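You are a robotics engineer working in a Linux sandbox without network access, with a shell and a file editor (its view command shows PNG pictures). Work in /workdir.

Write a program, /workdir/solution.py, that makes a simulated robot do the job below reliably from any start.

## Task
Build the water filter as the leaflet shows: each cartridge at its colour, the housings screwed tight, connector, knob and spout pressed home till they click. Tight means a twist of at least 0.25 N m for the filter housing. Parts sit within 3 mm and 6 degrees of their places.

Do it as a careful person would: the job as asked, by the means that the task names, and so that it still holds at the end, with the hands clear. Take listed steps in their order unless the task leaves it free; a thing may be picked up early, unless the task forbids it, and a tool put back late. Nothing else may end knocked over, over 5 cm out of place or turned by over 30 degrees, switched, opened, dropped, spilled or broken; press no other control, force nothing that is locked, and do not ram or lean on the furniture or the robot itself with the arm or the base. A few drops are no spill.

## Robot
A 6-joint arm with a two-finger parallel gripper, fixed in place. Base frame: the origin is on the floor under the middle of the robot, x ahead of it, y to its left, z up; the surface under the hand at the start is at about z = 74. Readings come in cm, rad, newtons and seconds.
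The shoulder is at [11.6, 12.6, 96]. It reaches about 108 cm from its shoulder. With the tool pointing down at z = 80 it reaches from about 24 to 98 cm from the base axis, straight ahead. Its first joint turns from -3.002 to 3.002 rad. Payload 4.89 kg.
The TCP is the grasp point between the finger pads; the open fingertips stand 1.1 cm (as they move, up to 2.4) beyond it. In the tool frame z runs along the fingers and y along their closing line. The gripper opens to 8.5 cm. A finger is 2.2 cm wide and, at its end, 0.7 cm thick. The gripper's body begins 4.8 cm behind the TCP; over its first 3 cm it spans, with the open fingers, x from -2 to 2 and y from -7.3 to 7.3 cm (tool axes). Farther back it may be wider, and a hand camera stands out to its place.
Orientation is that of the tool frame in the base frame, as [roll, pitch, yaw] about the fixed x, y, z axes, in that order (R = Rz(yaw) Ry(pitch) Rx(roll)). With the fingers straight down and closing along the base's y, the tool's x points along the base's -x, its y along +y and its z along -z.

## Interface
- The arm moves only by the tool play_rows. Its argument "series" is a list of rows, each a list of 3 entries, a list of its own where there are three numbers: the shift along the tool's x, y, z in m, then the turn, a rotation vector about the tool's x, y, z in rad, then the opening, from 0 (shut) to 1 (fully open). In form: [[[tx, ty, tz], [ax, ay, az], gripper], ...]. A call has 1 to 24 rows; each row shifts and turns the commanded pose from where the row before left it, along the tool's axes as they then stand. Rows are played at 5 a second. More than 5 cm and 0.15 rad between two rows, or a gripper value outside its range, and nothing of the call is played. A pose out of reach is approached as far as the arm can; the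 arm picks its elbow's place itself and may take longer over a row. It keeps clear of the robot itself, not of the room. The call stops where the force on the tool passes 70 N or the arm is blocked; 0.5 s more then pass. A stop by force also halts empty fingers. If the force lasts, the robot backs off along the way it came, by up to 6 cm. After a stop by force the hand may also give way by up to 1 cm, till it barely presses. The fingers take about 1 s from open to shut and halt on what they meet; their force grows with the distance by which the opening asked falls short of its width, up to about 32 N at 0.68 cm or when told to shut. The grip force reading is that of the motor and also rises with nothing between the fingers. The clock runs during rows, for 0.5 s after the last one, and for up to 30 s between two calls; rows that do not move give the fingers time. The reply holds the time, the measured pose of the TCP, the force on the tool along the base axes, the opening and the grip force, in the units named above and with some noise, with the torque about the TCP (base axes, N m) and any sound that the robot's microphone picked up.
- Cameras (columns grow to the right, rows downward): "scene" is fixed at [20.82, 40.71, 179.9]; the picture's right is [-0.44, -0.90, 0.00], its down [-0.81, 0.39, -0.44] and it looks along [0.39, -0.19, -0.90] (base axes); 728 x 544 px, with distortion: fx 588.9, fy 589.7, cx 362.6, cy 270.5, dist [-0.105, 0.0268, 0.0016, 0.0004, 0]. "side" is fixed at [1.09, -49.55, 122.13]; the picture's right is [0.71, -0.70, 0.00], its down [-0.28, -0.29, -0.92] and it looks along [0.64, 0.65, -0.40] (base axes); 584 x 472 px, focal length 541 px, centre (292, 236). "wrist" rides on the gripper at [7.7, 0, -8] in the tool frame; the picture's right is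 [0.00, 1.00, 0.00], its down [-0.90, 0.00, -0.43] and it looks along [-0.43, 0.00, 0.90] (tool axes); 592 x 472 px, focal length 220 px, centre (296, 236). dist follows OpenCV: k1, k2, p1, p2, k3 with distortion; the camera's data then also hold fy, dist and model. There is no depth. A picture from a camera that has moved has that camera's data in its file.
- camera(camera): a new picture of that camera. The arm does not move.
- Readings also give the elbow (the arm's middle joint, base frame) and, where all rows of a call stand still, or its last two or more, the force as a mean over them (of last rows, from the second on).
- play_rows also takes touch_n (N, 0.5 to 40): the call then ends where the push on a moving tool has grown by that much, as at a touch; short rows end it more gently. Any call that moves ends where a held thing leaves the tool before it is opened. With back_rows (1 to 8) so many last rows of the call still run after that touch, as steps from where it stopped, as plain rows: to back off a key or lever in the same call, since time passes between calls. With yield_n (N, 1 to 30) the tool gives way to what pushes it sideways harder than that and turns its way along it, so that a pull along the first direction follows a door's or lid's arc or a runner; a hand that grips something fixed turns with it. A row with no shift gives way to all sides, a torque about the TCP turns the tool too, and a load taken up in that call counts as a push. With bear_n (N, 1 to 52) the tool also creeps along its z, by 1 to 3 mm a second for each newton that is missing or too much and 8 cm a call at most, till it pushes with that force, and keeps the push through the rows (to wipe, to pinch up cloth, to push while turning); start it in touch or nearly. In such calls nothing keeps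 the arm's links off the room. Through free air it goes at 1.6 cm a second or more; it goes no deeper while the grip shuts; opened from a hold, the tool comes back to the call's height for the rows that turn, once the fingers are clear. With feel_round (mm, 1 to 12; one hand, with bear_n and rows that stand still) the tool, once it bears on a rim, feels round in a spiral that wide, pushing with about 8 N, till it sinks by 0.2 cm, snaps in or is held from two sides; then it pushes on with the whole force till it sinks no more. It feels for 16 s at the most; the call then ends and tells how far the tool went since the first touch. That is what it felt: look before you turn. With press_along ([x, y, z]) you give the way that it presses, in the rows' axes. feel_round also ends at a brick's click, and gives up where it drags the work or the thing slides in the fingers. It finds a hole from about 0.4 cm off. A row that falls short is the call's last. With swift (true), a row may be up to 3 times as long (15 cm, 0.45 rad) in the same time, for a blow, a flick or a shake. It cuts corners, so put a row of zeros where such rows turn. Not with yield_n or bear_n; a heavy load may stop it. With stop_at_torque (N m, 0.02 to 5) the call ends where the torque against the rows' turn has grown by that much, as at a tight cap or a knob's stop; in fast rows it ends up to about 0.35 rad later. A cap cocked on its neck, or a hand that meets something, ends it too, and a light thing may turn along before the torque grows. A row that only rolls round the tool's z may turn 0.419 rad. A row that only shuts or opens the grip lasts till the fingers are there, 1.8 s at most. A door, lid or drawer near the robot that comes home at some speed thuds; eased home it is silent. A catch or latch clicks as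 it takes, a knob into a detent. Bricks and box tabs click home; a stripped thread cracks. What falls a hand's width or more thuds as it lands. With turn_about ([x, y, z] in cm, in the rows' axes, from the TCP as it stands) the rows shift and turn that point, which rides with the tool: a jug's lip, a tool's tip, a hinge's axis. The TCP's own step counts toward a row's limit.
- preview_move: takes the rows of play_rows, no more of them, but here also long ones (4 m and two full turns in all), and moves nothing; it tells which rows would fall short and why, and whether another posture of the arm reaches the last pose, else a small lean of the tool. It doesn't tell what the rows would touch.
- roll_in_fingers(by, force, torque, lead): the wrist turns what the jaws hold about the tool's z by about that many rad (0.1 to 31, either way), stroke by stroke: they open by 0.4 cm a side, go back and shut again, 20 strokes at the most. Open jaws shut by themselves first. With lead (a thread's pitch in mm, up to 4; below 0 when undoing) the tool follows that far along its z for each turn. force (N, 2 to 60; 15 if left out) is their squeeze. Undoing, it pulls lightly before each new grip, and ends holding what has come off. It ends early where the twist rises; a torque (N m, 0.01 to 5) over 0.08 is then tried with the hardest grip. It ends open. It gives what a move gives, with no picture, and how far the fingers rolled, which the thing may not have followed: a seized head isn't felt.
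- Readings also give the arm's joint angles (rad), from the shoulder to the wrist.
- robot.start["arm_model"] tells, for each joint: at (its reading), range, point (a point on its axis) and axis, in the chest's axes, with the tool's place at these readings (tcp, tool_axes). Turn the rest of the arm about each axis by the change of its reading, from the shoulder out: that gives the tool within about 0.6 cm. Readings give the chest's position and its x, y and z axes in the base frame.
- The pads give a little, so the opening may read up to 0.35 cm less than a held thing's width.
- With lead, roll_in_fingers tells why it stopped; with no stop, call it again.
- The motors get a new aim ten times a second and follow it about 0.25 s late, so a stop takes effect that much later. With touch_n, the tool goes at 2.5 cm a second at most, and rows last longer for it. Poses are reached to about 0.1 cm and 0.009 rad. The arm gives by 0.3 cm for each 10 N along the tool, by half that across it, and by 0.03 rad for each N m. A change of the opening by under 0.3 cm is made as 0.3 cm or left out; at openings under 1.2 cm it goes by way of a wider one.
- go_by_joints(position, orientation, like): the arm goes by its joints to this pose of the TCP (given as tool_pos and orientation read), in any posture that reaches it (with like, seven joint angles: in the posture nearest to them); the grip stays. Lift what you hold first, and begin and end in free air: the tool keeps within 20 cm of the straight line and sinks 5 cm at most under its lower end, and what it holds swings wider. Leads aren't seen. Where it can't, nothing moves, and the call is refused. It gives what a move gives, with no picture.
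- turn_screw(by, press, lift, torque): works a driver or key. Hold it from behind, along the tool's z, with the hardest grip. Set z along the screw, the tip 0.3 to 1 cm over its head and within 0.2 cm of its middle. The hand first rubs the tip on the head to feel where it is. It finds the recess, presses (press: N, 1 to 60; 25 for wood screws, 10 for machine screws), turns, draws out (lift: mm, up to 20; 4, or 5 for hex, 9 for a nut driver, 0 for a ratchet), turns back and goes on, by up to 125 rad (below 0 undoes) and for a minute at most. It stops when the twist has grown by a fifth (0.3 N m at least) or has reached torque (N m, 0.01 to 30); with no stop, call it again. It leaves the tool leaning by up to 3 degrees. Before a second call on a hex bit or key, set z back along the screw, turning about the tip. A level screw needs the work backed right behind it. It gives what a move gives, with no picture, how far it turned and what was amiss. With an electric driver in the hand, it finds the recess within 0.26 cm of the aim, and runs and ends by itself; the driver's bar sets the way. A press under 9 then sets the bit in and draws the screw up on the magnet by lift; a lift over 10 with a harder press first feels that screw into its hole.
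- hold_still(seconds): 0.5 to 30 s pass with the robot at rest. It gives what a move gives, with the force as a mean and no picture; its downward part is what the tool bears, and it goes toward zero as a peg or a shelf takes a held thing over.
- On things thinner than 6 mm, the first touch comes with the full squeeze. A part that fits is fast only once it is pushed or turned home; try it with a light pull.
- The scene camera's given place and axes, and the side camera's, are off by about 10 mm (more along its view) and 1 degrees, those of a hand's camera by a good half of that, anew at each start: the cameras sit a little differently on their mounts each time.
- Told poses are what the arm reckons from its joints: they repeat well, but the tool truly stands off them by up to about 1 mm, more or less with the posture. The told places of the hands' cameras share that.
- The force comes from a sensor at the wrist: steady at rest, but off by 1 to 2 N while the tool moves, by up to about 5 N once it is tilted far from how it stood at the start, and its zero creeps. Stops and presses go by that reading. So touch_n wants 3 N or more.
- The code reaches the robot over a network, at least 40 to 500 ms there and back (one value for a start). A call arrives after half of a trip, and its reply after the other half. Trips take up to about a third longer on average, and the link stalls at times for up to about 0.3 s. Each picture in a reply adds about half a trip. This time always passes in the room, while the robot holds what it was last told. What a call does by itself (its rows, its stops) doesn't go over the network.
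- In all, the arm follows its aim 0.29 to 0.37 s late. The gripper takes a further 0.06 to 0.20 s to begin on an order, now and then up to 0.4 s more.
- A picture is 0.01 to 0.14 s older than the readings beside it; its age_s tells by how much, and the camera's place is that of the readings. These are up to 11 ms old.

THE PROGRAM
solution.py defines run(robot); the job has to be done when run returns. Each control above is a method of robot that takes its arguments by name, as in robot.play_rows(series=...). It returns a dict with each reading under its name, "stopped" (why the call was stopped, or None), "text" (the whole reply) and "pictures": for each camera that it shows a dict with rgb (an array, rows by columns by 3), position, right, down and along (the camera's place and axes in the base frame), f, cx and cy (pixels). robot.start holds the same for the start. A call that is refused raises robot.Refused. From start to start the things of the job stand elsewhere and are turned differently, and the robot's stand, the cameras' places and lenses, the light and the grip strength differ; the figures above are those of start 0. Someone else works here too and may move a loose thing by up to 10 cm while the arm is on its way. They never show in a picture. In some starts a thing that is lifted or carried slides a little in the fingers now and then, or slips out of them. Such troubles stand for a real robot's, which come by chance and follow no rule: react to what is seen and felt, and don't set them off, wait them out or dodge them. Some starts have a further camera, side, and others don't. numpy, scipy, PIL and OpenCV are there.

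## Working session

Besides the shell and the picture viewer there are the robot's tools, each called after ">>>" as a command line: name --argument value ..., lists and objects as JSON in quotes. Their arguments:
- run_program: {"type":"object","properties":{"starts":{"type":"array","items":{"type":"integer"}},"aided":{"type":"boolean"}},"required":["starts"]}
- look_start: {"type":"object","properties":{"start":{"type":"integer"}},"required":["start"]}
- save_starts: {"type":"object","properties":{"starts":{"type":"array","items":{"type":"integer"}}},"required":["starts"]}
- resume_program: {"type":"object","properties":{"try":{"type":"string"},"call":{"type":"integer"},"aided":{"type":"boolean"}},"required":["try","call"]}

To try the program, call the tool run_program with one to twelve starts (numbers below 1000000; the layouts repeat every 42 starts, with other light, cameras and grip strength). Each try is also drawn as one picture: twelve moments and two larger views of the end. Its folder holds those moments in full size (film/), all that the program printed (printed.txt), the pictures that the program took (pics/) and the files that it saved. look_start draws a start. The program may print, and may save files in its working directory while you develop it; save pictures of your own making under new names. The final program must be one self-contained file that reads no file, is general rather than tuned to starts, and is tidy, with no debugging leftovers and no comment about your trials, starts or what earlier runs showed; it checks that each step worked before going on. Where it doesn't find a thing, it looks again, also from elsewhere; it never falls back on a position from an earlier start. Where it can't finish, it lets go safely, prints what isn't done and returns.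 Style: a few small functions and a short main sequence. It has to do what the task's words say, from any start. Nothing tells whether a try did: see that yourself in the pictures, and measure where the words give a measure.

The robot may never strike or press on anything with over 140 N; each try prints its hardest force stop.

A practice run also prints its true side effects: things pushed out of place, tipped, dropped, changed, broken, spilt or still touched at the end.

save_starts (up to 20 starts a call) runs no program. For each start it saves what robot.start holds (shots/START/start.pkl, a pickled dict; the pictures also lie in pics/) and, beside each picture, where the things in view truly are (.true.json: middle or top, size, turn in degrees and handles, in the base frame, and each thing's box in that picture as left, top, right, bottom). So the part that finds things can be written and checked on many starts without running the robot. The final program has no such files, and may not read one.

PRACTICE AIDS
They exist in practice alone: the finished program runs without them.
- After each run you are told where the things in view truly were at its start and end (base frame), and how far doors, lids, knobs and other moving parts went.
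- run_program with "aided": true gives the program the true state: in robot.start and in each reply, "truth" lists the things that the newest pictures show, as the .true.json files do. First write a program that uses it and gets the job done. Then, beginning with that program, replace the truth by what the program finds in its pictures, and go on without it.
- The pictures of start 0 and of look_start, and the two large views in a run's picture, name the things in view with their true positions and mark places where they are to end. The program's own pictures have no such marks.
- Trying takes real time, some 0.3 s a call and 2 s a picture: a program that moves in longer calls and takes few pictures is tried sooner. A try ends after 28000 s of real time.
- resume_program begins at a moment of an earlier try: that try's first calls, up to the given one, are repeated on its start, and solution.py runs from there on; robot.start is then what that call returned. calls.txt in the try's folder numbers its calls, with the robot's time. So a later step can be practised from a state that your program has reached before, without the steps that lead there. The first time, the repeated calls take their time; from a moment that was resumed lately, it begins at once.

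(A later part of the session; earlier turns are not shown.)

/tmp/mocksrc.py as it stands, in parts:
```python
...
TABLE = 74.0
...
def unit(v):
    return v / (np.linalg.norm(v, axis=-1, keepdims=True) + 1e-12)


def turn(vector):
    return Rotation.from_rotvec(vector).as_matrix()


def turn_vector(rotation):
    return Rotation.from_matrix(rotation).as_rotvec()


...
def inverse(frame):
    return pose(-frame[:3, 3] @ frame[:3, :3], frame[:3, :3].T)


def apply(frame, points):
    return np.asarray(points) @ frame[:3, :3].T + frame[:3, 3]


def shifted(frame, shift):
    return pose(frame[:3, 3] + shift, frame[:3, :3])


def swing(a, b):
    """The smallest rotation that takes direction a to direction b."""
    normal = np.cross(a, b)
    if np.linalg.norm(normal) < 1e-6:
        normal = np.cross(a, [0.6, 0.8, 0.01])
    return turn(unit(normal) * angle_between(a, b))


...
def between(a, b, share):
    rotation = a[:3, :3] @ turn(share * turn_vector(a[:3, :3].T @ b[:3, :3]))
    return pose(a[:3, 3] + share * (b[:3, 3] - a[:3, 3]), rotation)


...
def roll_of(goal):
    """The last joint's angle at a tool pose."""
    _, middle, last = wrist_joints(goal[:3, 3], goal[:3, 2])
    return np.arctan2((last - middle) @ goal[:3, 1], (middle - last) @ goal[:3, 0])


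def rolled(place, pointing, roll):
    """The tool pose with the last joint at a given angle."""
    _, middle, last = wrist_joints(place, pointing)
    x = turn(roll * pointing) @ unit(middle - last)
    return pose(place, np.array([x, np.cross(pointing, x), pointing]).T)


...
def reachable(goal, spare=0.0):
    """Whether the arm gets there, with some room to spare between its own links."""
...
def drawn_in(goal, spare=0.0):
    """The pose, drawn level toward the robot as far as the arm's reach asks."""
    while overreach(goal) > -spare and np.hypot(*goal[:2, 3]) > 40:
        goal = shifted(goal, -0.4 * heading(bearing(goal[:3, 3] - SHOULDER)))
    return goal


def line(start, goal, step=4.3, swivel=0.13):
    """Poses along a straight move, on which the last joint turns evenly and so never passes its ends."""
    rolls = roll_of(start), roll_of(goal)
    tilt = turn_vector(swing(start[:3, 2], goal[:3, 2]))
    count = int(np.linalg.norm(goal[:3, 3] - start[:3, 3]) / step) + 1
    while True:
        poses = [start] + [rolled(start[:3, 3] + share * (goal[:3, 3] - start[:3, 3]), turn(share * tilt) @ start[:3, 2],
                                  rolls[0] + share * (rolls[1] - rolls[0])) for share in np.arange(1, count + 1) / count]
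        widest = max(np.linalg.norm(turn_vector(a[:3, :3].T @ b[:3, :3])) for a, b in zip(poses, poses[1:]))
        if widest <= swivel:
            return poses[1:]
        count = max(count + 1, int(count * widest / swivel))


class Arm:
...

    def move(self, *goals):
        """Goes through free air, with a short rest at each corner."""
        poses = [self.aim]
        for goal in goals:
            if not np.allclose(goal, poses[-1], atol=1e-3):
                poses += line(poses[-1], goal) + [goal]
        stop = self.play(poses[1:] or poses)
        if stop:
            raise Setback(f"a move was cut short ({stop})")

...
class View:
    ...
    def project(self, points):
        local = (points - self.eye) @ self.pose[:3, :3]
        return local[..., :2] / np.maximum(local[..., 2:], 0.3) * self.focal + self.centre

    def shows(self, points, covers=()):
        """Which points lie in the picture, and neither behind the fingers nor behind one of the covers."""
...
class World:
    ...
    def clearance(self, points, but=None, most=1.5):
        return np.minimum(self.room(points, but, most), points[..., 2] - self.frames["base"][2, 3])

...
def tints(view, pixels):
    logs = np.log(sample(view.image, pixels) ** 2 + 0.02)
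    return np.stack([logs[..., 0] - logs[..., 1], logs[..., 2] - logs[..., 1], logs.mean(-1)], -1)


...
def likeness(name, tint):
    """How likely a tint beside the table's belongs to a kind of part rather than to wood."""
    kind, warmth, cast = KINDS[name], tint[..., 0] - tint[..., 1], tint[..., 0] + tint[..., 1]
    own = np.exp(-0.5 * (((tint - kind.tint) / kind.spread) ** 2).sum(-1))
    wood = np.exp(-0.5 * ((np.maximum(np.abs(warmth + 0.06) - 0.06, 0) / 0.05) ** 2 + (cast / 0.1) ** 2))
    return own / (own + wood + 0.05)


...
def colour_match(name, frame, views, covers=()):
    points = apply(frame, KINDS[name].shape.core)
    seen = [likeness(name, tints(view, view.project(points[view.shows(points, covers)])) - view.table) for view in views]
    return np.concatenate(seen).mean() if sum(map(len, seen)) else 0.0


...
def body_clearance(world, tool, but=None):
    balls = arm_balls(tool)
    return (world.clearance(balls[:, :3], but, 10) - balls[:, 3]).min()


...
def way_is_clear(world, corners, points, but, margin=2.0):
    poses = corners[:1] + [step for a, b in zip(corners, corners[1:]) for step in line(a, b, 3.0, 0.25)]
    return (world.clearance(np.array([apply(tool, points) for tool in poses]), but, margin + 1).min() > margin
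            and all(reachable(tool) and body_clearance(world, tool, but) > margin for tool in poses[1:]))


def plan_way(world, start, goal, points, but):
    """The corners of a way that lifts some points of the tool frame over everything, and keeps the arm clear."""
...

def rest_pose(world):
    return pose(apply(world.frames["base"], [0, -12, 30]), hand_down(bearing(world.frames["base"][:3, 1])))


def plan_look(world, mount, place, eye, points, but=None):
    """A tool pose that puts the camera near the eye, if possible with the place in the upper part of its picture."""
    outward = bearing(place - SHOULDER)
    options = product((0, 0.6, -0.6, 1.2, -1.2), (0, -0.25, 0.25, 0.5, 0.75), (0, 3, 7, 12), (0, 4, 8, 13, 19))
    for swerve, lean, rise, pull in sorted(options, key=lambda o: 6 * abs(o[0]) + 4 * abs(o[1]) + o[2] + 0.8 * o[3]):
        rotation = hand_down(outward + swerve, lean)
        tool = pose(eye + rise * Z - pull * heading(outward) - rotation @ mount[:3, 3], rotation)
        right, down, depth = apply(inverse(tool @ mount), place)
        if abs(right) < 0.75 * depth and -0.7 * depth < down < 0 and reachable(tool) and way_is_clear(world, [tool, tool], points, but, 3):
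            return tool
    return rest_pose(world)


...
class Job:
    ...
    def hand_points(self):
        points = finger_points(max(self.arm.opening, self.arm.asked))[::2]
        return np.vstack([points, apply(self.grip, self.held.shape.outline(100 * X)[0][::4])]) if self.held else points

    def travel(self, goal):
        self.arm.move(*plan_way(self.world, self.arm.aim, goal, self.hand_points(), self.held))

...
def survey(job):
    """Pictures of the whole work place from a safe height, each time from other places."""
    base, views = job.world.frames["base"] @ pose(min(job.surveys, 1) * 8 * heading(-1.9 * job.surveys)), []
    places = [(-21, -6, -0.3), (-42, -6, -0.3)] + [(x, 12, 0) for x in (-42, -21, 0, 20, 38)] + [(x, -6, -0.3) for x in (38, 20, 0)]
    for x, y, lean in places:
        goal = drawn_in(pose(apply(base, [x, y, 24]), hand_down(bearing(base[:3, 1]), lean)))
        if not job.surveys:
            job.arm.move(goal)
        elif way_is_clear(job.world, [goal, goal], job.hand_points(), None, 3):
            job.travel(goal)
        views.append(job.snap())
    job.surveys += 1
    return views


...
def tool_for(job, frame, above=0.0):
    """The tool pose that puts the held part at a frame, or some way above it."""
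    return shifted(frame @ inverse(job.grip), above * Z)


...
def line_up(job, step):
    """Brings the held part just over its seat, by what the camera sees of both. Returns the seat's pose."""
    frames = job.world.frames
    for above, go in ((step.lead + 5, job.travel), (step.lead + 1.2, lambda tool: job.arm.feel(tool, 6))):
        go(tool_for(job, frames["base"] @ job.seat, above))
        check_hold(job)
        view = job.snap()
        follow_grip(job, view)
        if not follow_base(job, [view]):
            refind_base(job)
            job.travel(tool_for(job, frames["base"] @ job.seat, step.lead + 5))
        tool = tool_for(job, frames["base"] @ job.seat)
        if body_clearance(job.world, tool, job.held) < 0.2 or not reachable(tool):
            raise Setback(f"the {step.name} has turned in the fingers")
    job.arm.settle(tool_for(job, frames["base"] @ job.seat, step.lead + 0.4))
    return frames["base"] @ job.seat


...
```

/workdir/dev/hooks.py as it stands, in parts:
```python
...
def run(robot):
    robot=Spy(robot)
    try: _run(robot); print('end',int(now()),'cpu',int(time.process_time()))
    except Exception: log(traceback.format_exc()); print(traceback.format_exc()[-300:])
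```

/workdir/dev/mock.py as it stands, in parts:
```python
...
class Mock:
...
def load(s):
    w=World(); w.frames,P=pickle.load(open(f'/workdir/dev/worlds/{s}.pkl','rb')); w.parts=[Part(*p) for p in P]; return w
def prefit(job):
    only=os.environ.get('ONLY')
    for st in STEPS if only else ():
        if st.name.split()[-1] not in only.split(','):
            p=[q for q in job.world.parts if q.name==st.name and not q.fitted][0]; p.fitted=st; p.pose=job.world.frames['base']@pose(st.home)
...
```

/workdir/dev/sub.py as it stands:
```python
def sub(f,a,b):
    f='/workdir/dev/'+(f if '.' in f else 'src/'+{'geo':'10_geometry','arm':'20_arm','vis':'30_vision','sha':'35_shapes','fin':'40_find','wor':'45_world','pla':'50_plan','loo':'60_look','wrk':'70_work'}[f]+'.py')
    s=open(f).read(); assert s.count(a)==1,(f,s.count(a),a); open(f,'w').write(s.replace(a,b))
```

```bash
cd /workdir/dev; cat > e1.py <<'EOF'
from sub import sub
# --- line with way points, move without rests
sub('arm','''def line(start, goal, step=4.3, swivel=0.13):
    """Poses along a straight move, on which the last joint turns evenly and so never passes its ends."""
    rolls = roll_of(start), roll_of(goal)
    tilt = turn_vector(swing(start[:3, 2], goal[:3, 2]))
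    count = int(np.linalg.norm(goal[:3, 3] - start[:3, 3]) / step) + 1
    while True:
        poses = [start] + [rolled(start[:3, 3] + share * (goal[:3, 3] - start[:3, 3]), turn(share * tilt) @ start[:3, 2],
                                  rolls[0] + share * (rolls[1] - rolls[0])) for share in np.arange(1, count + 1) / count]
''','''def line(start, goal, step=4.3, swivel=0.13, via=()):
    """Poses along a move, straight or by way of some places. The last joint turns evenly and so never passes its ends."""
    rolls = roll_of(start), roll_of(goal)
    tilt = turn_vector(swing(start[:3, 2], goal[:3, 2]))
    corners = np.array([start[:3, 3], *via, goal[:3, 3]])
    runs = np.r_[0, np.cumsum(np.linalg.norm(np.diff(corners, axis=0), axis=1))]
    count = int(runs[-1] / step) + 1
    while True:
        poses = [start] + [rolled([np.interp(share * runs[-1], runs, column) for column in corners.T], turn(share * tilt) @ start[:3, 2],
                                  rolls[0] + share * (rolls[1] - rolls[0])) for share in np.arange(1, count + 1) / count]
''')
sub('arm','''    def move(self, *goals):
        """Goes through free air, with a short rest at each corner."""
        poses = [self.aim]
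        for goal in goals:
            if not np.allclose(goal, poses[-1], atol=1e-3):
                poses += line(poses[-1], goal) + [goal]
''','''    def move(self, *goals):
        """Goes through free air, with a short rest at the end of each longer stretch."""
        poses = [self.aim]
        for goal in goals:
            if not np.allclose(goal, poses[-1], atol=1e-3):
                stretch = line(poses[-1], goal)
                poses += stretch + [goal] * (len(stretch) > 1 or goal is goals[-1])
''')
sub('pla','''def rest_pose(world):''','''def low_poses(world, poses, points, but):
    """Sets poses as low as some points of the tool frame allow, with gentle slopes in between. None where that fails."""
    heights = []
    for tool in poses:
        lowest = apply(tool, points)[:, 2].min()
        options = (drawn_in(shifted(tool, (TABLE + height - lowest) * Z), 0.3) for height in np.arange(3.5, 22, 1.5))
        heights.append(next((option[2, 3] for option in options if way_is_clear(world, [option], points, but, 3.0)), np.inf))
    heights = np.maximum(heights, [poses[0][2, 3]] + [0] * (len(poses) - 2) + [poses[-1][2, 3]])
    apart = np.abs(np.subtract.outer(range(len(poses)), range(len(poses))))
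    heights = (heights - 3.0 * np.maximum(apart - 1, 0)).max(1)
    if np.isfinite(heights).all():
        way = [drawn_in(shifted(tool, (height - tool[2, 3]) * Z), 0.3) for tool, height in zip(poses, heights)]
        return way if way_is_clear(world, way, points, but) else None


def plan_carry(world, start, goal, points, but):
    """A slow and low way for a held part, so that it would not fall far nor among the things on the base."""
    base = world.frames["base"]
    fronts = [apply(base, apply(inverse(base), tool[:3, 3]) * [1, 0, 1] - 12 * Y) for tool in (start, goal)]
    ways = [low_poses(world, [start] + line(start, goal, 2.5, via=via), points, but) for via in ([], fronts[1:], fronts)]

    def risk(way):
        places = np.array([apply(inverse(base) @ tool, points).min(0) * Z + apply(inverse(base), tool[:3, 3]) * [1, 1, 0] for tool in way])
        return (places[:, 2] + 8 * (np.abs(places[:, :2]) < [21, 8]).all(1)).sum()

    ways = [way for way in ways if way]
    return min(ways, key=risk) + [goal] if ways else plan_way(world, start, goal, points, but)


def rest_pose(world):''')
sub('pla','''    poses = corners[:1] + [step for a, b in zip(corners, corners[1:]) for step in line(a, b, 3.0, 0.25)]
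    return (world.clearance(np.array([apply(tool, points) for tool in poses]), but, margin + 1).min() > margin
            and all(reachable(tool) and body_clearance(world, tool, but) > margin for tool in poses[1:]))''',
'''    poses = corners[:1] + [step for a, b in zip(corners, corners[1:]) for step in line(a, b, 3.0, 0.25)]
    return (world.clearance(np.array([apply(tool, points) for tool in poses]), but, margin + 1).min() > margin
            and all(reachable(tool) and body_clearance(world, tool, but) > margin for tool in poses[1:] or poses))''')
sub('pla','way_is_clear(world, [tool, tool], points, but, 3)','way_is_clear(world, [tool], points, but, 3)')
sub('loo','way_is_clear(job.world, [goal, goal], job.hand_points(), None, 3)','way_is_clear(job.world, [goal], job.hand_points(), None, 3)')
sub('loo','''        self.arm.move(*plan_way(self.world, self.arm.aim, goal, self.hand_points(), self.held))''',
'''        self.arm.move(*(plan_carry if self.held else plan_way)(self.world, self.arm.aim, goal, self.hand_points(), self.held))''')
sub('wrk','((step.lead + 5, job.travel)','((step.lead + 4, job.travel)')
sub('wrk','job.travel(tool_for(job, frames["base"] @ job.seat, step.lead + 5))','job.travel(tool_for(job, frames["base"] @ job.seat, step.lead + 4))')
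# --- colour behind a cover that touches
sub('wor','''    seen = [likeness(name, tints(view, view.project(points[view.shows(points, covers)])) - view.table) for view in views]''',
'''    shown = [points[view.shows(points + 0.5 * unit(view.eye - points), covers)] for view in views]
    seen = [likeness(name, tints(view, view.project(some)) - view.table) for view, some in zip(views, shown)]''')
EOF
python3 e1.py; cat mock.py; cat sub.py
```

```text
"""kinematic mock: tests planning and control flow on known worlds"""
import sys,glob,pickle,os,time
SRC=''.join(open(f).read() for f in sorted(glob.glob('/workdir/dev/src/*.py')))
open('/tmp/mocksrc.py','w').write(SRC); exec(compile(SRC,'/tmp/mocksrc.py','exec'))
np.set_printoptions(suppress=True,precision=2,linewidth=170)
class Refused(Exception): pass
class Mock:
    Refused=Refused
    def __init__(s):
        s.p=pose([55,-7,109],hand_down(0)); s.w=8.5; s.t=0; s.job=None; s.calls=0; s.pics=0; s.twist=0; s.width=0; s.minclear=(9,0)
        s.start=s.reply(); c=s.p@pose([7.7,0,-8],np.array([[0,1,0],[-.9,0,-.43],[-.43,0,.9]]).T)
        s.start['pictures']={'wrist':dict(position=c[:3,3],right=c[:3,0],down=c[:3,1],along=c[:3,2])}
    def reply(s,stop=None,text=''):
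        return dict(t=s.t,tool_pos=s.p[:3,3].tolist(),orientation=Rotation.from_matrix(s.p[:3,:3]).as_euler('xyz').tolist(),opening=s.w,text=text,stopped=stop,wrist_torque=[0,0,max(0,(s.twist-19)*7) if s.w<5.5 else 0],contact_force=[0,0,0])
    def play_rows(s,series,**k):
        s.calls+=1; s.t+=.8
        assert 1<=len(series)<=24
        for sh,ro,g in series:
            assert np.linalg.norm(sh)<=.05 and 0<=g<=1
            assert np.linalg.norm(ro)<=.15 or (np.linalg.norm(ro[:2])<1e-6 and np.linalg.norm(sh)<1e-6 and abs(ro[2])<=.419),(sh,ro)
            s.p=s.p@pose(np.array(sh)*100,turn(ro)); s.t+=max(.2,np.linalg.norm(sh)*40*('touch_n' in k))
            if overreach(s.p)>0.5 or abs(roll_of(s.p))>3.0: print('   OUT OF REACH',overreach(s.p),roll_of(s.p),[f.name for f in __import__('traceback').extract_stack()[-6:-1]])
            if 'touch_n' in k and s.job.held:
                low=apply(s.p@s.job.grip,s.job.held.shape.outline(100*X)[0])[:,2].min()-s.job.world.frames['base'][2,3]
                if low<0: s.p[2,3]-=low; return s.reply('touch')
            w=g*8.5
            if w<s.width<=s.w+.01: w=s.width
            s.t+=abs(w-s.w)/8; s.w=w
            if 'bear_n' in k and 'feel_round' not in k:
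                s.twist+=ro[2]; s.p[2,3]-=ro[2]*.3/6.283
                if s.twist>19.02 and 'stop_at_torque' in k: return s.reply('twist')
        if k.get('touch_n',0)>15: return s.reply('touch','heard: snap')
        if 'feel_round' in k:
            s.p[2,3]-=short_of(s.job,GOAL[0]); s.t+=5; return s.reply(None,'heard: snap')
        return s.reply()
class FV:
    def __init__(s,job): s.tool=job.arm.pose; s.eye=(s.tool@job.mount)[:3,3]
def snap(job):
    job.robot.pics+=1; job.robot.t+=.4
    if job.held: job.held.pose=job.arm.pose@job.grip
    return FV(job)
Job.snap=snap
examine=lambda name,guess,*a,**k:Part(name,guess,.9)
polish=lambda w,p,v:Part(p.name,p.pose,.9)
hollowness=lambda p,v:1.0*(p.axis[2]<0)
follow_base=lambda *a,**k:True
follow_grip=lambda *a,**k:None
forget_the_gone=lambda *a,**k:[]
find_wire=lambda *a,**k:(pose(),1)
GOAL=[0]; NOTE=[]
def wrap(name,pre):
    f=globals()[name]
    def g(*a,**k):
        pre(*a,**k)
        try: return f(*a,**k)
        except Setback as e:
            if not getattr(e,'told',0): e.told=1; print('   SETBACK',name,CUR[0],e,flush=True); NS[0]+=1
            if NS[0]>2: raise KeyboardInterrupt
            raise
    globals()[name]=g
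CUR=['']; NS=[0]
def prepick(job,g,v):
    job.robot.width=KINDS[g.part.name].width; job.robot.twist=0
    sl=np.degrees(np.arctan2(g.grip[0,2],-g.grip[2,2])); ln=np.degrees(angle_between(g.tool[:3,2],-Z))
    if not g.seats or g.cost>4 or g.part.name=='spout': NOTE.append(f"{g.part.name[:4]}:{'seat' if g.seats else 'up' if g.goal[2,2]>.5 else 'lie'} c{g.cost:.0f} b{sl:.0f} l{ln:.0f}{'n' if g.gap<1 else ''}")
wrap('pick',prepick); wrap('insert',lambda job,st,goal,sp:GOAL.__setitem__(0,goal))
wrap('insert_spout',lambda job,st,goal:GOAL.__setitem__(0,goal))
for n in ('inspect','line_up','set_down','confirm','find_loose','nudge'): wrap(n,lambda *a,**k:0)
wrap('fit_part',lambda job,st:CUR.__setitem__(0,st.name))
_pg=plan_grasp
def plan_grasp(w,p,st):
    t=time.time(); g=_pg(w,p,st)
    NOTE.append(f'({time.time()-t:.0f}s {g.cost:.0f})') if time.time()-t>6 or g.tool is None else 0
    return g
def load(s):
    w=World(); w.frames,P=pickle.load(open(f'/workdir/dev/worlds/{s}.pkl','rb')); w.parts=[Part(*p) for p in P]; return w
def prefit(job):
    only=os.environ.get('ONLY')
    for st in STEPS if only else ():
        if st.name.split()[-1] not in only.split(','):
            p=[q for q in job.world.parts if q.name==st.name and not q.fitted][0]; p.fitted=st; p.pose=job.world.frames['base']@pose(st.home)
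if __name__=='__main__':
  for s in sys.argv[1:]:
    r=Mock(); NOTE.clear(); t=time.time()
    def take_stock(job): job.world=load(s); job.surveys=1; r.job=job; prefit(job)
    NS[0]=0
    if os.environ.get('ONLY'): r.only=os.environ['ONLY'].split(',')
    try: run(r)
    except KeyboardInterrupt: pass
    print(s,'sim',round(r.t),'calls',r.calls,'pics',r.pics,'cpu',round(time.time()-t),' | '.join(NOTE)[:250],flush=True)
def sub(f,a,b):
    f='/workdir/dev/'+(f if '.' in f else 'src/'+{'geo':'10_geometry','arm':'20_arm','vis':'30_vision','sha':'35_shapes','fin':'40_find','wor':'45_world','pla':'50_plan','loo':'60_look','wrk':'70_work'}[f]+'.py')
    s=open(f).read(); assert s.count(a)==1,(f,s.count(a),a); open(f,'w').write(s.replace(a,b))
```

```bash
cd /workdir/dev; cat > e2.py <<'EOF'
from sub import sub
sub('arm','''    def move(self, *goals):
        """Goes through free air, with a short rest at the end of each longer stretch."""
        poses = [self.aim]
        for goal in goals:
            if not np.allclose(goal, poses[-1], atol=1e-3):
                stretch = line(poses[-1], goal)
                poses += stretch + [goal] * (len(stretch) > 1 or goal is goals[-1])
''','''    def move(self, *goals, smooth=False):
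        """Goes through free air, smoothly or with a short rest at each corner."""
        poses = [self.aim]
        for goal in goals:
            if not np.allclose(goal, poses[-1], atol=1e-3):
                poses += line(poses[-1], goal) + [goal] * (not smooth or goal is goals[-1])
''')
sub('pla','''    """A slow and low way for a held part, so that it would not fall far nor among the things on the base."""
    base = world.frames["base"]
    fronts = [apply(base, apply(inverse(base), tool[:3, 3]) * [1, 0, 1] - 12 * Y) for tool in (start, goal)]
    ways = [low_poses(world, [start] + line(start, goal, 2.5, via=via), points, but) for via in ([], fronts[1:], fronts)]

    def risk(way):
        places = np.array([apply(inverse(base) @ tool, points).min(0) * Z + apply(inverse(base), tool[:3, 3]) * [1, 1, 0] for tool in way])
        return (places[:, 2] + 8 * (np.abs(places[:, :2]) < [21, 8]).all(1)).sum()

    ways = [way for way in ways if way]
    return min(ways, key=risk) + [goal] if ways else plan_way(world, start, goal, points, but)
''','''    """A slow and low way for a held part, so that it would fall neither far nor among the things on the base. May be None."""
    base = world.frames["base"]

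    def risk(way):
        return sum(apply(tool, points)[:, 2].min() + 8 * all(np.abs(tool[:2, 3]) < [21, 8]) for tool in inverse(base) @ way)

    fronts = [apply(base, apply(inverse(base), tool[:3, 3]) * [1, 0, 1] - 12 * Y) for tool in (start, goal)]
    ways = [low_poses(world, [start] + line(start, goal, 2.5, via=via), points, but) for via in ([], fronts[1:], fronts)]
    return min(filter(None, ways), key=risk, default=None)
''')
sub('loo','''        self.arm.move(*(plan_carry if self.held else plan_way)(self.world, self.arm.aim, goal, self.hand_points(), self.held))''',
'''        task = self.world, self.arm.aim, goal, self.hand_points(), self.held
        low = self.held and plan_carry(*task)
        self.arm.move(*(low or plan_way(*task)), goal, smooth=bool(low))''')
sub('pla','''                return corners + [goal]
''','''                return corners
''')
EOF
python3 e2.py
cat > m70.py <<'EOF'
import sys
from mock import *
import mock
_pc=mock.plan_carry
def pc(world,start,goal,points,but):
    t=time.time(); r=_pc(world,start,goal,points,but); B=inverse(world.frames['base'])
    s=lambda p:'(%.0f,%.0f)'%tuple((B@p)[:2,3])
    print(but.name[:4],s(start),s(goal),'%.1fs'%(time.time()-t),'NONE' if r is None else 'ymin %.0f h '%min((B@p)[1,3] for p in r)+' '.join('%.0f'%apply(B@p,points)[:,2].min() for p in r),flush=True)
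    return r
mock.plan_carry=pc
for s in sys.argv[1:]:
    r=Mock()
    def take_stock(job): job.world=load(s); job.surveys=1; r.job=job; prefit(job)
    mock.take_stock=take_stock
    mock.run(r); print('sim',r.t,r.calls)
EOF
timeout 500 python3 m70.py 0 7 2>&1 | cut -c1-170
```

```text
seal (-22,-0) (-9,1) 0.2s ymin -0 h 8 8 8 10 10 10 10
seal (-29,1) (-0,-0) 0.3s ymin -12 h 5 5 5 5 5 4 4 4 4 4 4 4 4 4 4 4 4 5 7 8 10 10 10
seal (-36,2) (8,-1) 0.4s ymin -12 h 5 5 5 5 5 4 4 4 4 4 4 4 4 4 4 4 4 4 4 4 4 4 4 4 5 7 8 10 10 10
sedi (-25,22) (-11,-0) 0.3s ymin -0 h 7 7 7 7 8 8 8 7 8 10 10 10
carb (-16,13) (-16,-22) 0.4s ymin -22 h 7 10 13 14 16 16 16 16 15 14 10 7 4 4 4 4 4 4 4 4 4 4
carb (-16,-21) (-3,-0) 0.2s ymin -21 h 4 4 4 4 4 4 4 4 7 8 10 10 10
mine (-43,10) (-20,-22) 0.3s ymin -22 h 5 5 5 5 5 5 6 6 5 5 4 4 4 4 4 4 4 4 4 4
mine (-20,-21) (6,-0) 0.2s ymin -21 h 4 4 4 4 4 4 4 4 4 4 4 4 5 7 8 10 10 10
cap (-24,7) (-11,-0) 0.4s ymin -0 h 7 7 8 11 14 16 16 16 16
cap (-30,8) (-3,-0) 0.5s ymin -12 h 5 5 5 5 5 5 5 5 4 4 4 4 4 4 4 4 4 4 4 7 10 13 16 16 16 16
cap (-33,17) (6,-0) 0.6s ymin -12 h 5 5 5 5 5 5 5 5 5 5 5 5 4 4 4 4 4 4 4 4 4 4 4 4 4 4 4 7 10 13 16 16 16 16
hous (28,9) (-11,-0) 0.6s ymin -12 h 13 13 12 9 6 6 6 6 5 5 5 5 5 5 3 3 3 4 4 4 4 4 4 5 8 11 14 16 16 16 16
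hous (36,8) (-3,-0) 0.6s ymin -0 h 12 12 9 7 5 7 7 7 10 13 16 16 16 16 16 16 16 16
hous (44,7) (6,-0) 0.6s ymin -0 h 5 5 5 5 5 5 5 5 5 7 7 8 11 14 16 16 16 16
knob (30,-0) (16,-2) 0.2s ymin -2 h 5 5 5 6 8 8 8
conn (23,-15) (-12,-21) 0.2s ymin -21 h 3 3 3 3 3 3 3 3 3 3 3 3 3 3 4 4 4 4 4
conn (-13,-20) (-17,-2) 0.4s ymin -20 h 4 4 4 4 4 4 4 4 4 4 4 4 6 9 12 14 15 16 16
   SETBACK fit_part collar the collar could not be taken the right way up
   SETBACK fit_part collar the collar could not be taken the right way up
   SETBACK fit_part collar the collar could not be taken the right way up
Traceback (most recent call last):
  File "/workdir/dev/mock.py", line 55, in g
    try: return f(*a,**k)
                ~^^^^^^^^
  File "/tmp/mocksrc.py", line 1795, in fit_part
    part = job.held or fetch(job, step)
                       ~~~~~^^^^^^^^^^^
  File "/tmp/mocksrc.py", line 1647, in fetch
    raise missed(job, part, "could not be taken the right way up")
mock.Setback: the collar could not be taken the right way up

During handling of the above exception, another exception occurred:

Traceback (most recent call last):
  File "/workdir/dev/m70.py", line 15, in <module>
    mock.run(r); print('sim',r.t,r.calls)
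    ~~~~~~~~^^^
  File "/tmp/mocksrc.py", line 1870, in run
    work(job)
    ~~~~^^^^^
  File "/tmp/mocksrc.py", line 1849, in build
    fit_part(job, open_steps(job)[0])
    ~~~~~~~~^^^^^^^^^^^^^^^^^^^^^^^^^
  File "/workdir/dev/mock.py", line 58, in g
    if NS[0]>2: raise KeyboardInterrupt
                ^^^^^^^^^^^^^^^^^^^^^^^
KeyboardInterrupt
```

```bash
cd /workdir/dev; python3 - <<'EOF'
from sub import sub
sub('pla','+ 8 * all(np.abs(tool[:2, 3]) < [21, 8])','+ 20 * all(np.abs(tool[:2, 3]) < [21, 8])')
EOF
ONLY=collar timeout 300 python3 mock.py 0 2>&1 | cut -c1-400 | tail -8; python3 - <<'EOF'
import pickle,numpy as np
np.set_printoptions(suppress=True,precision=2)
F,P=pickle.load(open('/workdir/dev/worlds/0.pkl','rb'))
print(F['base'][:3,3]); print([p[1] for p in P if p[0]=='collar'])
EOF
```

```text
   SETBACK fit_part collar the collar could not be taken the right way up
   SETBACK fit_part collar the collar could not be taken the right way up
   SETBACK fit_part collar the collar could not be taken the right way up
0 sim 538 calls 190 pics 54 cpu 77 (5s inf) | (5s inf) | (5s inf) | (4s inf) | (3s inf) | (3s inf) | (3s inf) | (3s inf) | (3s inf) | (2s inf) | (2s inf) | (2s inf) | (2s inf) | (2s inf) | (2s inf) | (2s inf) | (2s inf) | (2s inf) | (2s inf) | (2s inf) | (2s inf) | (2s inf) | (2s inf)
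[56.93 20.36 73.98]
[array([[  0.15,   0.94,  -0.32,  47.14],
       [ -0.98,   0.1 ,  -0.18, -13.11],
       [ -0.14,   0.34,   0.93,  74.49],
       [  0.  ,   0.  ,   0.  ,   1.  ]])]
```

```bash
cd /workdir/dev; python3 - <<'EOF'
import pickle,numpy as np
F,P=pickle.load(open('/workdir/dev/worlds/0.pkl','rb'))
for p in P:
    if p[0]=='collar': p[1][:3,:3]=np.eye(3); p[1][2,3]=74.58
pickle.dump((F,P),open('/workdir/dev/worlds/0.pkl','wb'))
EOF
cat off.py | head -70; cat pic.py; cd ..; grep -n "inspect cap\|found cap\|SITS.* cap\|TESTDROP cap\|GIVEUP" runs/019_start72/log.txt runs/019_start69/log.txt | cut -c1-170 | head -70
```

```text
import sys,glob,pickle,os
sys.path.insert(0,'/workdir')
for f in sorted(glob.glob('/workdir/dev/src/*.py')): exec(open(f).read())
np.set_printoptions(suppress=True,precision=3,linewidth=170)
def loadv(f):
    d=pickle.load(open(f,'rb')); p=dict(d['pic']); p['rgb']=cv2.imdecode(p['rgb'],1)
    v=View(p,d['tool'],d['mount'] if 'new' in d else inverse(d['tool'])@camera_pose(p)@d['mount'],d['opening']); v.truth=d.get('truth'); v.off=d.get('off'); v.name=f; v.d=d; return v
def loadr(run,*ns): return [loadv(glob.glob(f'/workdir/runs/{run}/v{n:03d}_*.pkl')[0]) for n in ns]
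def tru(v,name,near=None):
    L=[t for t in v.truth if name in t['name']]
    if near is not None: L.sort(key=lambda t:np.linalg.norm(np.array(t['centre'])-near))
    return L
def onz(v,px,z):
    d=v.pose[:3,:3]@np.r_[(np.array(px)-v.centre)/v.focal,1]; return v.eye+d*(z-v.eye[2])/d[2]
def tri(vs,pxs):
    A=np.zeros((3,3));b=np.zeros(3)
    for v,px in zip(vs,pxs):
        d=unit(v.pose[:3,:3]@np.r_[(np.array(px)-v.centre)/v.focal,1]); M=np.eye(3)-np.outer(d,d); A+=M; b+=M@v.eye
    return np.linalg.solve(A,b)
def crop(v,items,size=400,pad=12,dots=True,gamma=.7):
    P=[apply(f,s.outline(apply(inverse(f),v.eye))[0]) for s,f in items]; P=np.vstack(P); px=v.project(P)
    c=(px.max(0)+px.min(0))/2; h=(px.max(0)-px.min(0)).max()/2+pad; k=size/(2*h)
    M=np.array([[k,0,size/2-k*c[0]],[0,k,size/2-k*c[1]]])
    im=cv2.warpAffine((255*(v.rgb/255.)**gamma).astype('u1'),M,(size,size),flags=cv2.INTER_CUBIC)[:,:,::-1].copy()
    if dots:
        for p,ok in zip(px,v.shows(P)):
            if ok: cv2.circle(im,tuple(np.round((M@np.r_[p,1])*16).astype(int).tolist()),14,(0,255,255),-1,cv2.LINE_AA,4)
    return im
def sheet(ims,cols,out='/workdir/pics/a.png'):
    ims=list(ims)
    while len(ims)%cols: ims.append(ims[0]*0)
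    cv2.imwrite(out,np.vstack([np.hstack(ims[i:i+cols]) for i in range(0,len(ims),cols)]))
def dimfit(make,p0,sd,cases,slack,reaches=(4,3,2,2,1.5,1.5,1.2)):
    """cases: list of [frame, views]; alternates pose and dimensions jointly by finite differences"""
    p=np.array(p0,float); sd=np.array(sd,float); f0=[c[0].copy() for c in cases]; tot=np.zeros(len(p)+6*len(cases))
    S=np.diag(1/np.square(np.r_[sd,np.concatenate([c[2] if len(c)>2 else slack for c in cases])]))
    from scipy.spatial import cKDTree
    for reach in reaches:
        sh=make(p); shs=[make(p+0.01*e) for e in np.eye(len(p))]; O=[];W=[];J=[]
        for ci,c in enumerate(cases):
            f=c[0]
            for v in c[1]:
                eye=apply(inverse(f),v.eye); P,T,Ou,pol=sh.outline(eye); seen=v.shows(apply(f,P))
                if seen.sum()<5: continue
                o,w,sl=edge_equations(sh,f,v,reach); P=P[seen]; mv=sl[:,:3]@f[:3,:3]
                j=np.zeros((len(o),len(tot))); j[:,len(p)+6*ci:len(p)+6*ci+6]=sl[:,:6]
                for k,s2 in enumerate(shs):
                    P2,T2=s2.outline(eye)[:2]; d,ix=cKDTree(np.c_[P2,T2]).query(np.c_[P,T[seen]]); D=P2[ix]-P; D-=T2[ix]*(D*T2[ix]).sum(1)[:,None]
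                    j[:,k]=np.where(np.linalg.norm(D,axis=1)<0.025,(D*mv).sum(1)/0.01,0)
                O.append(o);W.append(w);J.append(j)
        O,W,J=map(np.concatenate,(O,W,J)); ch=np.zeros(len(tot))
        for sc in np.array([1,.5,.3,.3])*reach:
            t=.5*W/(1+((O-J@ch)/sc)**2)**2; H=J.T@(J*t[:,None])+S; ch=np.linalg.solve(H,J.T@(t*O)-S@tot)
        tot+=ch; p=p+ch[:len(p)]
        for ci,c in enumerate(cases):
            d=ch[len(p)+6*ci:][:6]; c[0]=pose(c[0][:3,3]+d[:3],turn(d[3:])@c[0][:3,:3])
    print('dims',p,'sd',np.sqrt(np.diag(np.linalg.inv(H)))[:len(p)],'match',round(np.mean(W*(abs(O-J@ch)<.9)),2))
    return p
def loadrun(d,pat='*'): return [loadv(f) for f in sorted(glob.glob(f'{d}/v*_{pat}.pkl'))]
def rundir(s): return sorted(glob.glob(f'/workdir/runs/*_start{s}'))[-1]
def truths(V):
    T={}
    for v in V:
        for t in v.truth or []: T[(t['name'],tuple(t['centre']))]=t
    return list(T.values())
def basepose(T):
    b=[t for t in T if 'base' in t['name']][0]; return pose([*b['centre'][:2],TABLE],turn(np.radians(b['yaw'])*Z))
def mosaic(V,F,x0,x1,y0,y1,k,z=0.5):
    xs,ys=np.meshgrid(np.arange(x0,x1,1/k),np.arange(y1,y0,-1/k)); P=apply(F,np.stack([xs,ys,0*xs+z],-1))
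    best=np.full(xs.shape,1e9); out=np.zeros((*xs.shape,3),'u1')
"""pic.py cols size  run:n:name[:pad] ... -> crops round the true place of a thing (or the believed one with ~)"""
from off import *
cols,size=int(sys.argv[1]),int(sys.argv[2]); ims=[]
for a in sys.argv[3:]:
    st,n,name,*r=a.split(':'); run=st if '_' in st else sorted(glob.glob(f'/workdir/runs/*_start{st}'))[-1].split('/')[-1]
    v=loadr(run,int(n))[0]; w=worldof(v); B=w.frames['base']; R=float(r[0]) if r else 5
    if ',' in name: c=apply(B,np.array(list(map(float,name.split(','))))); P=[]
    else:
        P=[p for p in w.parts if name.strip('~') in p.name and not p.fitted]
        T=[np.array(t['centre']) for t in v.truth or [] if name in t['name']]
        ax=v.eye+v.pose[:3,2]*20; c=min(T or [p.place for p in P],key=lambda c:np.linalg.norm(c-ax))
    px=v.project(c); h=R*v.focal[0]/np.linalg.norm(c-v.eye); k=size/(2*h); M=np.array([[k,0,size/2-k*px[0]],[0,k,size/2-k*px[1]]])
    im=cv2.warpAffine((255*(v.rgb/255.)**.7).astype('u1'),M,(size,size),flags=cv2.INTER_CUBIC)[:,:,::-1].copy()
    for p in P if len(r)>1 else []:
        Q=apply(p.pose,p.shape.outline(apply(inverse(p.pose),v.eye))[0])
        for q in v.project(Q)[::2]: cv2.circle(im,tuple(np.round((M@np.r_[q,1])*16).astype(int).tolist()),14,(0,255,255),-1,cv2.LINE_AA,4)
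    cv2.putText(im,f'{st}#{n}',(4,16),0,.5,(0,0,255),1); ims.append(im)
sheet(ims,cols)
runs/019_start72/log.txt:112:443.60 #83 found cap 0.96 [-45.10 -23.16 0.97] err[0.02 0.01 0.34] t5/0
runs/019_start72/log.txt:113:443.60 #83 found cap 0.92 [-17.10 -26.67 0.56] err[-0.02 -0.00 -0.13] t0/0
runs/019_start72/log.txt:114:443.60 #83 found cap 0.90 [-32.30 -1.50 1.56] err[-0.04 0.00 -0.11] t1/0
runs/019_start72/log.txt:158:619.10 #105 inspect cap True 0.87 [-17.13 -26.66 0.57] moved [0.05 -0.01 0.03] err[-0.02 0.05 -0.11] t0/0
runs/019_start72/log.txt:168:650.60 #109 SITS NOT cap 0.00 [-0.08 0.11 -0.14] deg 1.47 err[0.04 0.07 -0.11] t0/0
runs/019_start72/log.txt:169:655.00 #111 SITS cap 0.77 [-0.07 0.06 0.08] deg 2.62 err[0.04 0.07 -0.11] t0/0
runs/019_start72/log.txt:172:662.20 #113 inspect cap True 0.83 [-45.14 -23.10 0.53] moved [0.03 0.00 -0.44] err[0.01 0.04 -0.11] t0/0
runs/019_start72/log.txt:176:683.30 TESTDROP cap [-27.47 -13.46 16.41]
runs/019_start72/log.txt:179:695.80 #118 found cap 0.68 [-30.86 -24.21 0.55] err[-0.06 -0.08 -0.12] t0/180
runs/019_start72/log.txt:184:701.40 #120 SITS cap 0.73 [-0.02 0.04 0.02] deg 2.62 err[0.06 0.11 -0.08] t0/0
runs/019_start72/log.txt:187:709.50 #122 inspect cap True 0.74 [-30.79 -24.17 0.41] moved [0.10 -0.08 -0.12] err[-0.01 0.04 -0.24] t180/180
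runs/019_start72/log.txt:193:744.20 #126 inspect cap True 0.86 [-32.35 -1.50 1.51] moved [0.04 0.02 -0.03] err[-0.06 0.04 -0.14] t0/0
runs/019_start72/log.txt:203:780.90 #130 SITS cap 0.80 [0.02 0.04 -0.04] deg 1.13 err[0.01 0.01 -0.13] t0/0
runs/019_start72/log.txt:206:787.30 #132 inspect cap True 0.69 [-7.86 -21.34 2.27] moved [-0.31 -0.10 0.05] err[-0.09 0.09 -0.06] t88/90
runs/019_start72/log.txt:210:808.20 TESTDROP cap [0.06 -8.76 17.39]
runs/019_start72/log.txt:213:821.10 #137 found cap 0.60 [5.98 -6.99 0.54] err[0.06 0.32 -0.20] t6/180
runs/019_start72/log.txt:218:847.80 #139 SITS NOT cap 0.00 [-0.08 0.05 -0.10] deg 2.48 err[0.00 0.07 -0.03] t0/0
runs/019_start72/log.txt:219:853.30 #141 SITS cap 0.75 [-0.02 0.06 -0.00] deg 2.32 err[0.00 0.07 -0.03] t0/0
runs/019_start72/log.txt:220:853.30 #141 SITS NOT cap 0.00 [0.01 0.08 -0.19] deg 1.21 err[0.00 0.00 -0.05] t0/0
runs/019_start72/log.txt:221:857.90 #143 SITS NOT cap 0.00 [0.07 0.06 -0.07] deg 1.02 err[0.00 0.00 -0.05] t0/0
runs/019_start72/log.txt:224:862.70 #145 inspect cap True 0.83 [-2.64 0.08 10.92] moved [0.07 -0.07 -0.08] err[0.06 0.08 -0.13] t3/0
runs/019_start72/log.txt:225:865.20 #146 SITS NOT cap 0.00 [0.03 0.05 -0.06] deg 0.58 err[0.00 0.00 -0.05] t0/0
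runs/019_start72/log.txt:226:869.70 #148 SITS NOT cap 0.00 [0.07 0.07 -0.12] deg 0.86 err[0.00 0.00 -0.05] t0/0
runs/019_start72/log.txt:231:890.70 #154 inspect cap False 0.83 [-2.70 0.00 11.00] moved [0.00 0.00 0.00] err[0.00 0.00 -0.05] t0/0
runs/019_start72/log.txt:232:914.60 #156 inspect cap True 0.57 [5.92 -7.04 0.62] moved [-0.02 0.06 0.15] err[0.01 0.29 -0.06] t0/180
runs/019_start72/log.txt:265:1039.00 #166 inspect cap True 0.70 [-4.07 -20.71 0.48] moved [0.30 -0.01 -0.54] 
runs/019_start72/log.txt:271:1075.70 #170 inspect cap True 0.69 [-4.29 -20.91 2.14] moved [0.12 0.29 -0.04] err[-0.02 0.13 -0.18] t87/90
runs/019_start72/log.txt:307:1185.00 GIVEUP cap
runs/019_start72/log.txt:328:1196.60 GIVEUP cap
runs/019_start72/log.txt:349:1208.40 GIVEUP housing
runs/019_start72/log.txt:370:1220.60 GIVEUP knob
runs/019_start72/log.txt:391:1232.60 GIVEUP connector
runs/019_start72/log.txt:414:1245.40 GIVEUP collar
runs/019_start72/log.txt:440:1256.70 GIVEUP spout
runs/019_start69/log.txt:117:393.10 #74 inspect cap True 0.89 [-23.63 8.93 1.61] moved [0.03 -0.02 -0.19] err[-0.10 -0.03 -0.11] t0/0
runs/019_start69/log.txt:121:418.30 TESTDROP cap [-23.64 8.86 15.07]
runs/019_start69/log.txt:124:429.80 #79 found cap 0.94 [-23.66 8.90 1.68] err[-0.02 -0.07 -0.04] t1/0
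runs/019_start69/log.txt:132:442.40 #83 inspect cap True 0.86 [-23.62 8.87 1.62] moved [0.01 -0.01 -0.04] err[-0.02 -0.06 -0.09] t0/0
runs/019_start69/log.txt:142:476.60 #87 SITS cap 0.91 [0.03 0.05 0.05] deg 0.69 err[-0.11 -0.09 -0.12] t0/0
runs/019_start69/log.txt:145:482.80 #89 inspect cap True 0.91 [-32.50 8.43 1.63] moved [0.06 -0.05 -0.12] err[-0.09 -0.03 -0.09] t0/0
runs/019_start69/log.txt:149:506.70 TESTDROP cap [-24.84 6.62 15.81]
runs/019_start69/log.txt:152:518.20 #94 found cap 0.87 [-26.96 7.57 3.41] err[-0.08 0.01 0.08] t91/90
runs/019_start69/log.txt:157:523.60 #96 SITS cap 0.86 [0.02 0.08 0.15] deg 0.61 err[-0.10 -0.12 -0.12] t0/0
runs/019_start69/log.txt:160:537.10 #98 inspect cap True 0.89 [-24.06 31.55 0.66] moved [-0.08 -0.08 0.02] err[-0.13 -0.07 -0.09] t0/0
runs/019_start69/log.txt:171:574.20 #102 SITS cap 0.90 [0.02 -0.01 0.11] deg 0.52 err[-0.05 -0.02 -0.12] t0/0
runs/019_start69/log.txt:174:579.20 #104 inspect cap True 0.68 [-26.99 7.69 3.18] moved [0.07 0.05 -0.22] err[-0.12 0.08 -0.14] t90/90
runs/019_start69/log.txt:178:597.60 TESTDROP cap [-16.10 5.45 16.71]
runs/019_start69/log.txt:181:609.50 #109 found cap 0.71 [-15.03 3.27 3.41] err[0.02 -0.13 -0.10] t0/180
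runs/019_start69/log.txt:186:615.00 #111 SITS cap 0.83 [-0.01 0.07 0.12] deg 0.90 err[-0.13 -0.14 -0.09] t0/0
runs/019_start69/log.txt:187:615.00 #111 SITS cap 0.86 [-0.02 -0.01 0.08] deg 0.57 err[-0.07 -0.02 -0.10] t0/0
runs/019_start69/log.txt:189:620.50 #113 inspect cap True 0.61 [-14.92 3.20 3.37] moved [-0.06 -0.09 -0.02] err[0.10 -0.20 -0.12] t0/180
runs/019_start69/log.txt:222:751.80 #123 inspect cap True 0.59 [4.09 -21.08 0.43] moved [-0.09 -0.00 -0.40] err[-0.06 -0.02 -0.30] t180/180
runs/019_start69/log.txt:228:784.60 #127 inspect cap True 0.66 [3.88 -20.79 2.16] moved [0.17 0.19 -0.12] err[0.01 0.03 -0.18] t90/90
runs/019_start69/log.txt:238:817.20 #131 SITS cap 0.34 [0.05 0.05 0.10] deg 1.35 err[-0.01 0.10 -0.16] t0/0
runs/019_start69/log.txt:244:822.20 #133 SITS cap 0.85 [-0.01 0.07 0.16] deg 1.64 err[-0.09 -0.18 -0.12] t0/0
runs/019_start69/log.txt:245:822.20 #133 SITS cap 0.89 [-0.01 0.01 0.08] deg 0.37 err[-0.03 -0.05 -0.13] t0/0
runs/019_start69/log.txt:246:822.20 #133 SITS cap 0.85 [-0.01 -0.07 0.11] deg 0.33 err[-0.06 0.10 -0.13] t0/0
runs/019_start69/log.txt:283:971.30 #148 SITS cap 0.85 [-0.00 0.01 0.08] deg 0.31 err[-0.13 0.05 -0.11] t0/0
runs/019_start69/log.txt:284:971.30 #148 SITS cap 0.81 [0.01 -0.03 0.08] deg 0.14 err[-0.08 0.05 -0.11] t0/0
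runs/019_start69/log.txt:541:2523.90 GIVEUP spout
```

```bash
cd /workdir/dev; python3 pic.py 4 300 72:121:-30.8,-24.2,0.6:3.5 72:122:-30.8,-24.2,0.6:3.5 72:155:5.9,-7.3,0.6:3.5 72:156:5.9,-7.3,0.6:3.5 69:112:-15,3.3,3.4:3.5 69:113:-15,3.3,3.4:3.5 69:122:4.1,-21.1,0.6:3.5 69:123:4.1,-21.1,0.6:3.5; sed -n 70,100p off.py
```

```text
    best=np.full(xs.shape,1e9); out=np.zeros((*xs.shape,3),'u1')
    for v in V:
        px=v.project(P); d=np.linalg.norm(P-v.eye,axis=-1)+1e9*~(v.shows(P)&(px[...,1]<400)); m=d<best; best[m]=d[m]
        out[m]=(255*sample(v.image,px)**1.5).clip(0,255).astype('u1')[m]
    return out[:,:,::-1].copy()
def survey(s):
    V=loadrun(rundir(s)); T=truths(V); B=basepose(T)
    B=fit(Wire(*NECK_RIMS,*SMALL_RIMS),B,V[:4],[1,1,.15,.003,.003,.05],(3,2,1.5,1.5))[0]
    return V,T,B
def rel(B,f):
    r=inverse(B)@f; return np.r_[r[:3,3],np.degrees(bearing(r[:3,0]))].round(2)
def draw(v,items,gamma=.8):
    im=(255*(v.rgb/255.)**gamma).astype('u1')[:,:,::-1].copy()
    for s,f in items:
        P=apply(f,s.outline(apply(inverse(f),v.eye))[0])
        for p in v.project(P)[v.shows(P)]: cv2.circle(im,tuple(np.round(p*16).astype(int).tolist()),12,(0,0,255),-1,cv2.LINE_AA,4)
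    return im
_S={}
def survey(s):
    if s in _S: return _S[s]
    V=loadrun(rundir(s)); T=truths(V); B=basepose(T)
    B,m,mount=fit(Wire(*NECK_RIMS,*SMALL_RIMS),B,V,[1,1,.15,.003,.003,.05],(5,4,4,3,3,2,1.5,1.5),V[0].d['mount'])
    return V,T,B
NAME={'filter housing':'housing','housing seal':'seal','hose connector':'connector','spout collar':'collar','filter spout':'spout'}
def kindof(t):
    n=t['name']; return NAME.get(n,'cap' if 'cap' in n else n)
def furnish(V,B):
    w=World(); w.frames['base']=B; yaws=np.arange(-.4,.41,.025)
    for n,lo,hi in (('seal board',(-45,-15),(-20,25)),('spout board',(20,-15),(45,25)),('leaflet',(-20,6),(20,30)),('basket',(45,-15),(72,25)),('wall',(-80,0),(-46,1))):
        w.frames[n]=find_wire(FURNISHINGS[n][0],V,Plan(B,lo,hi,.4),yaws)[0]
    return w
```

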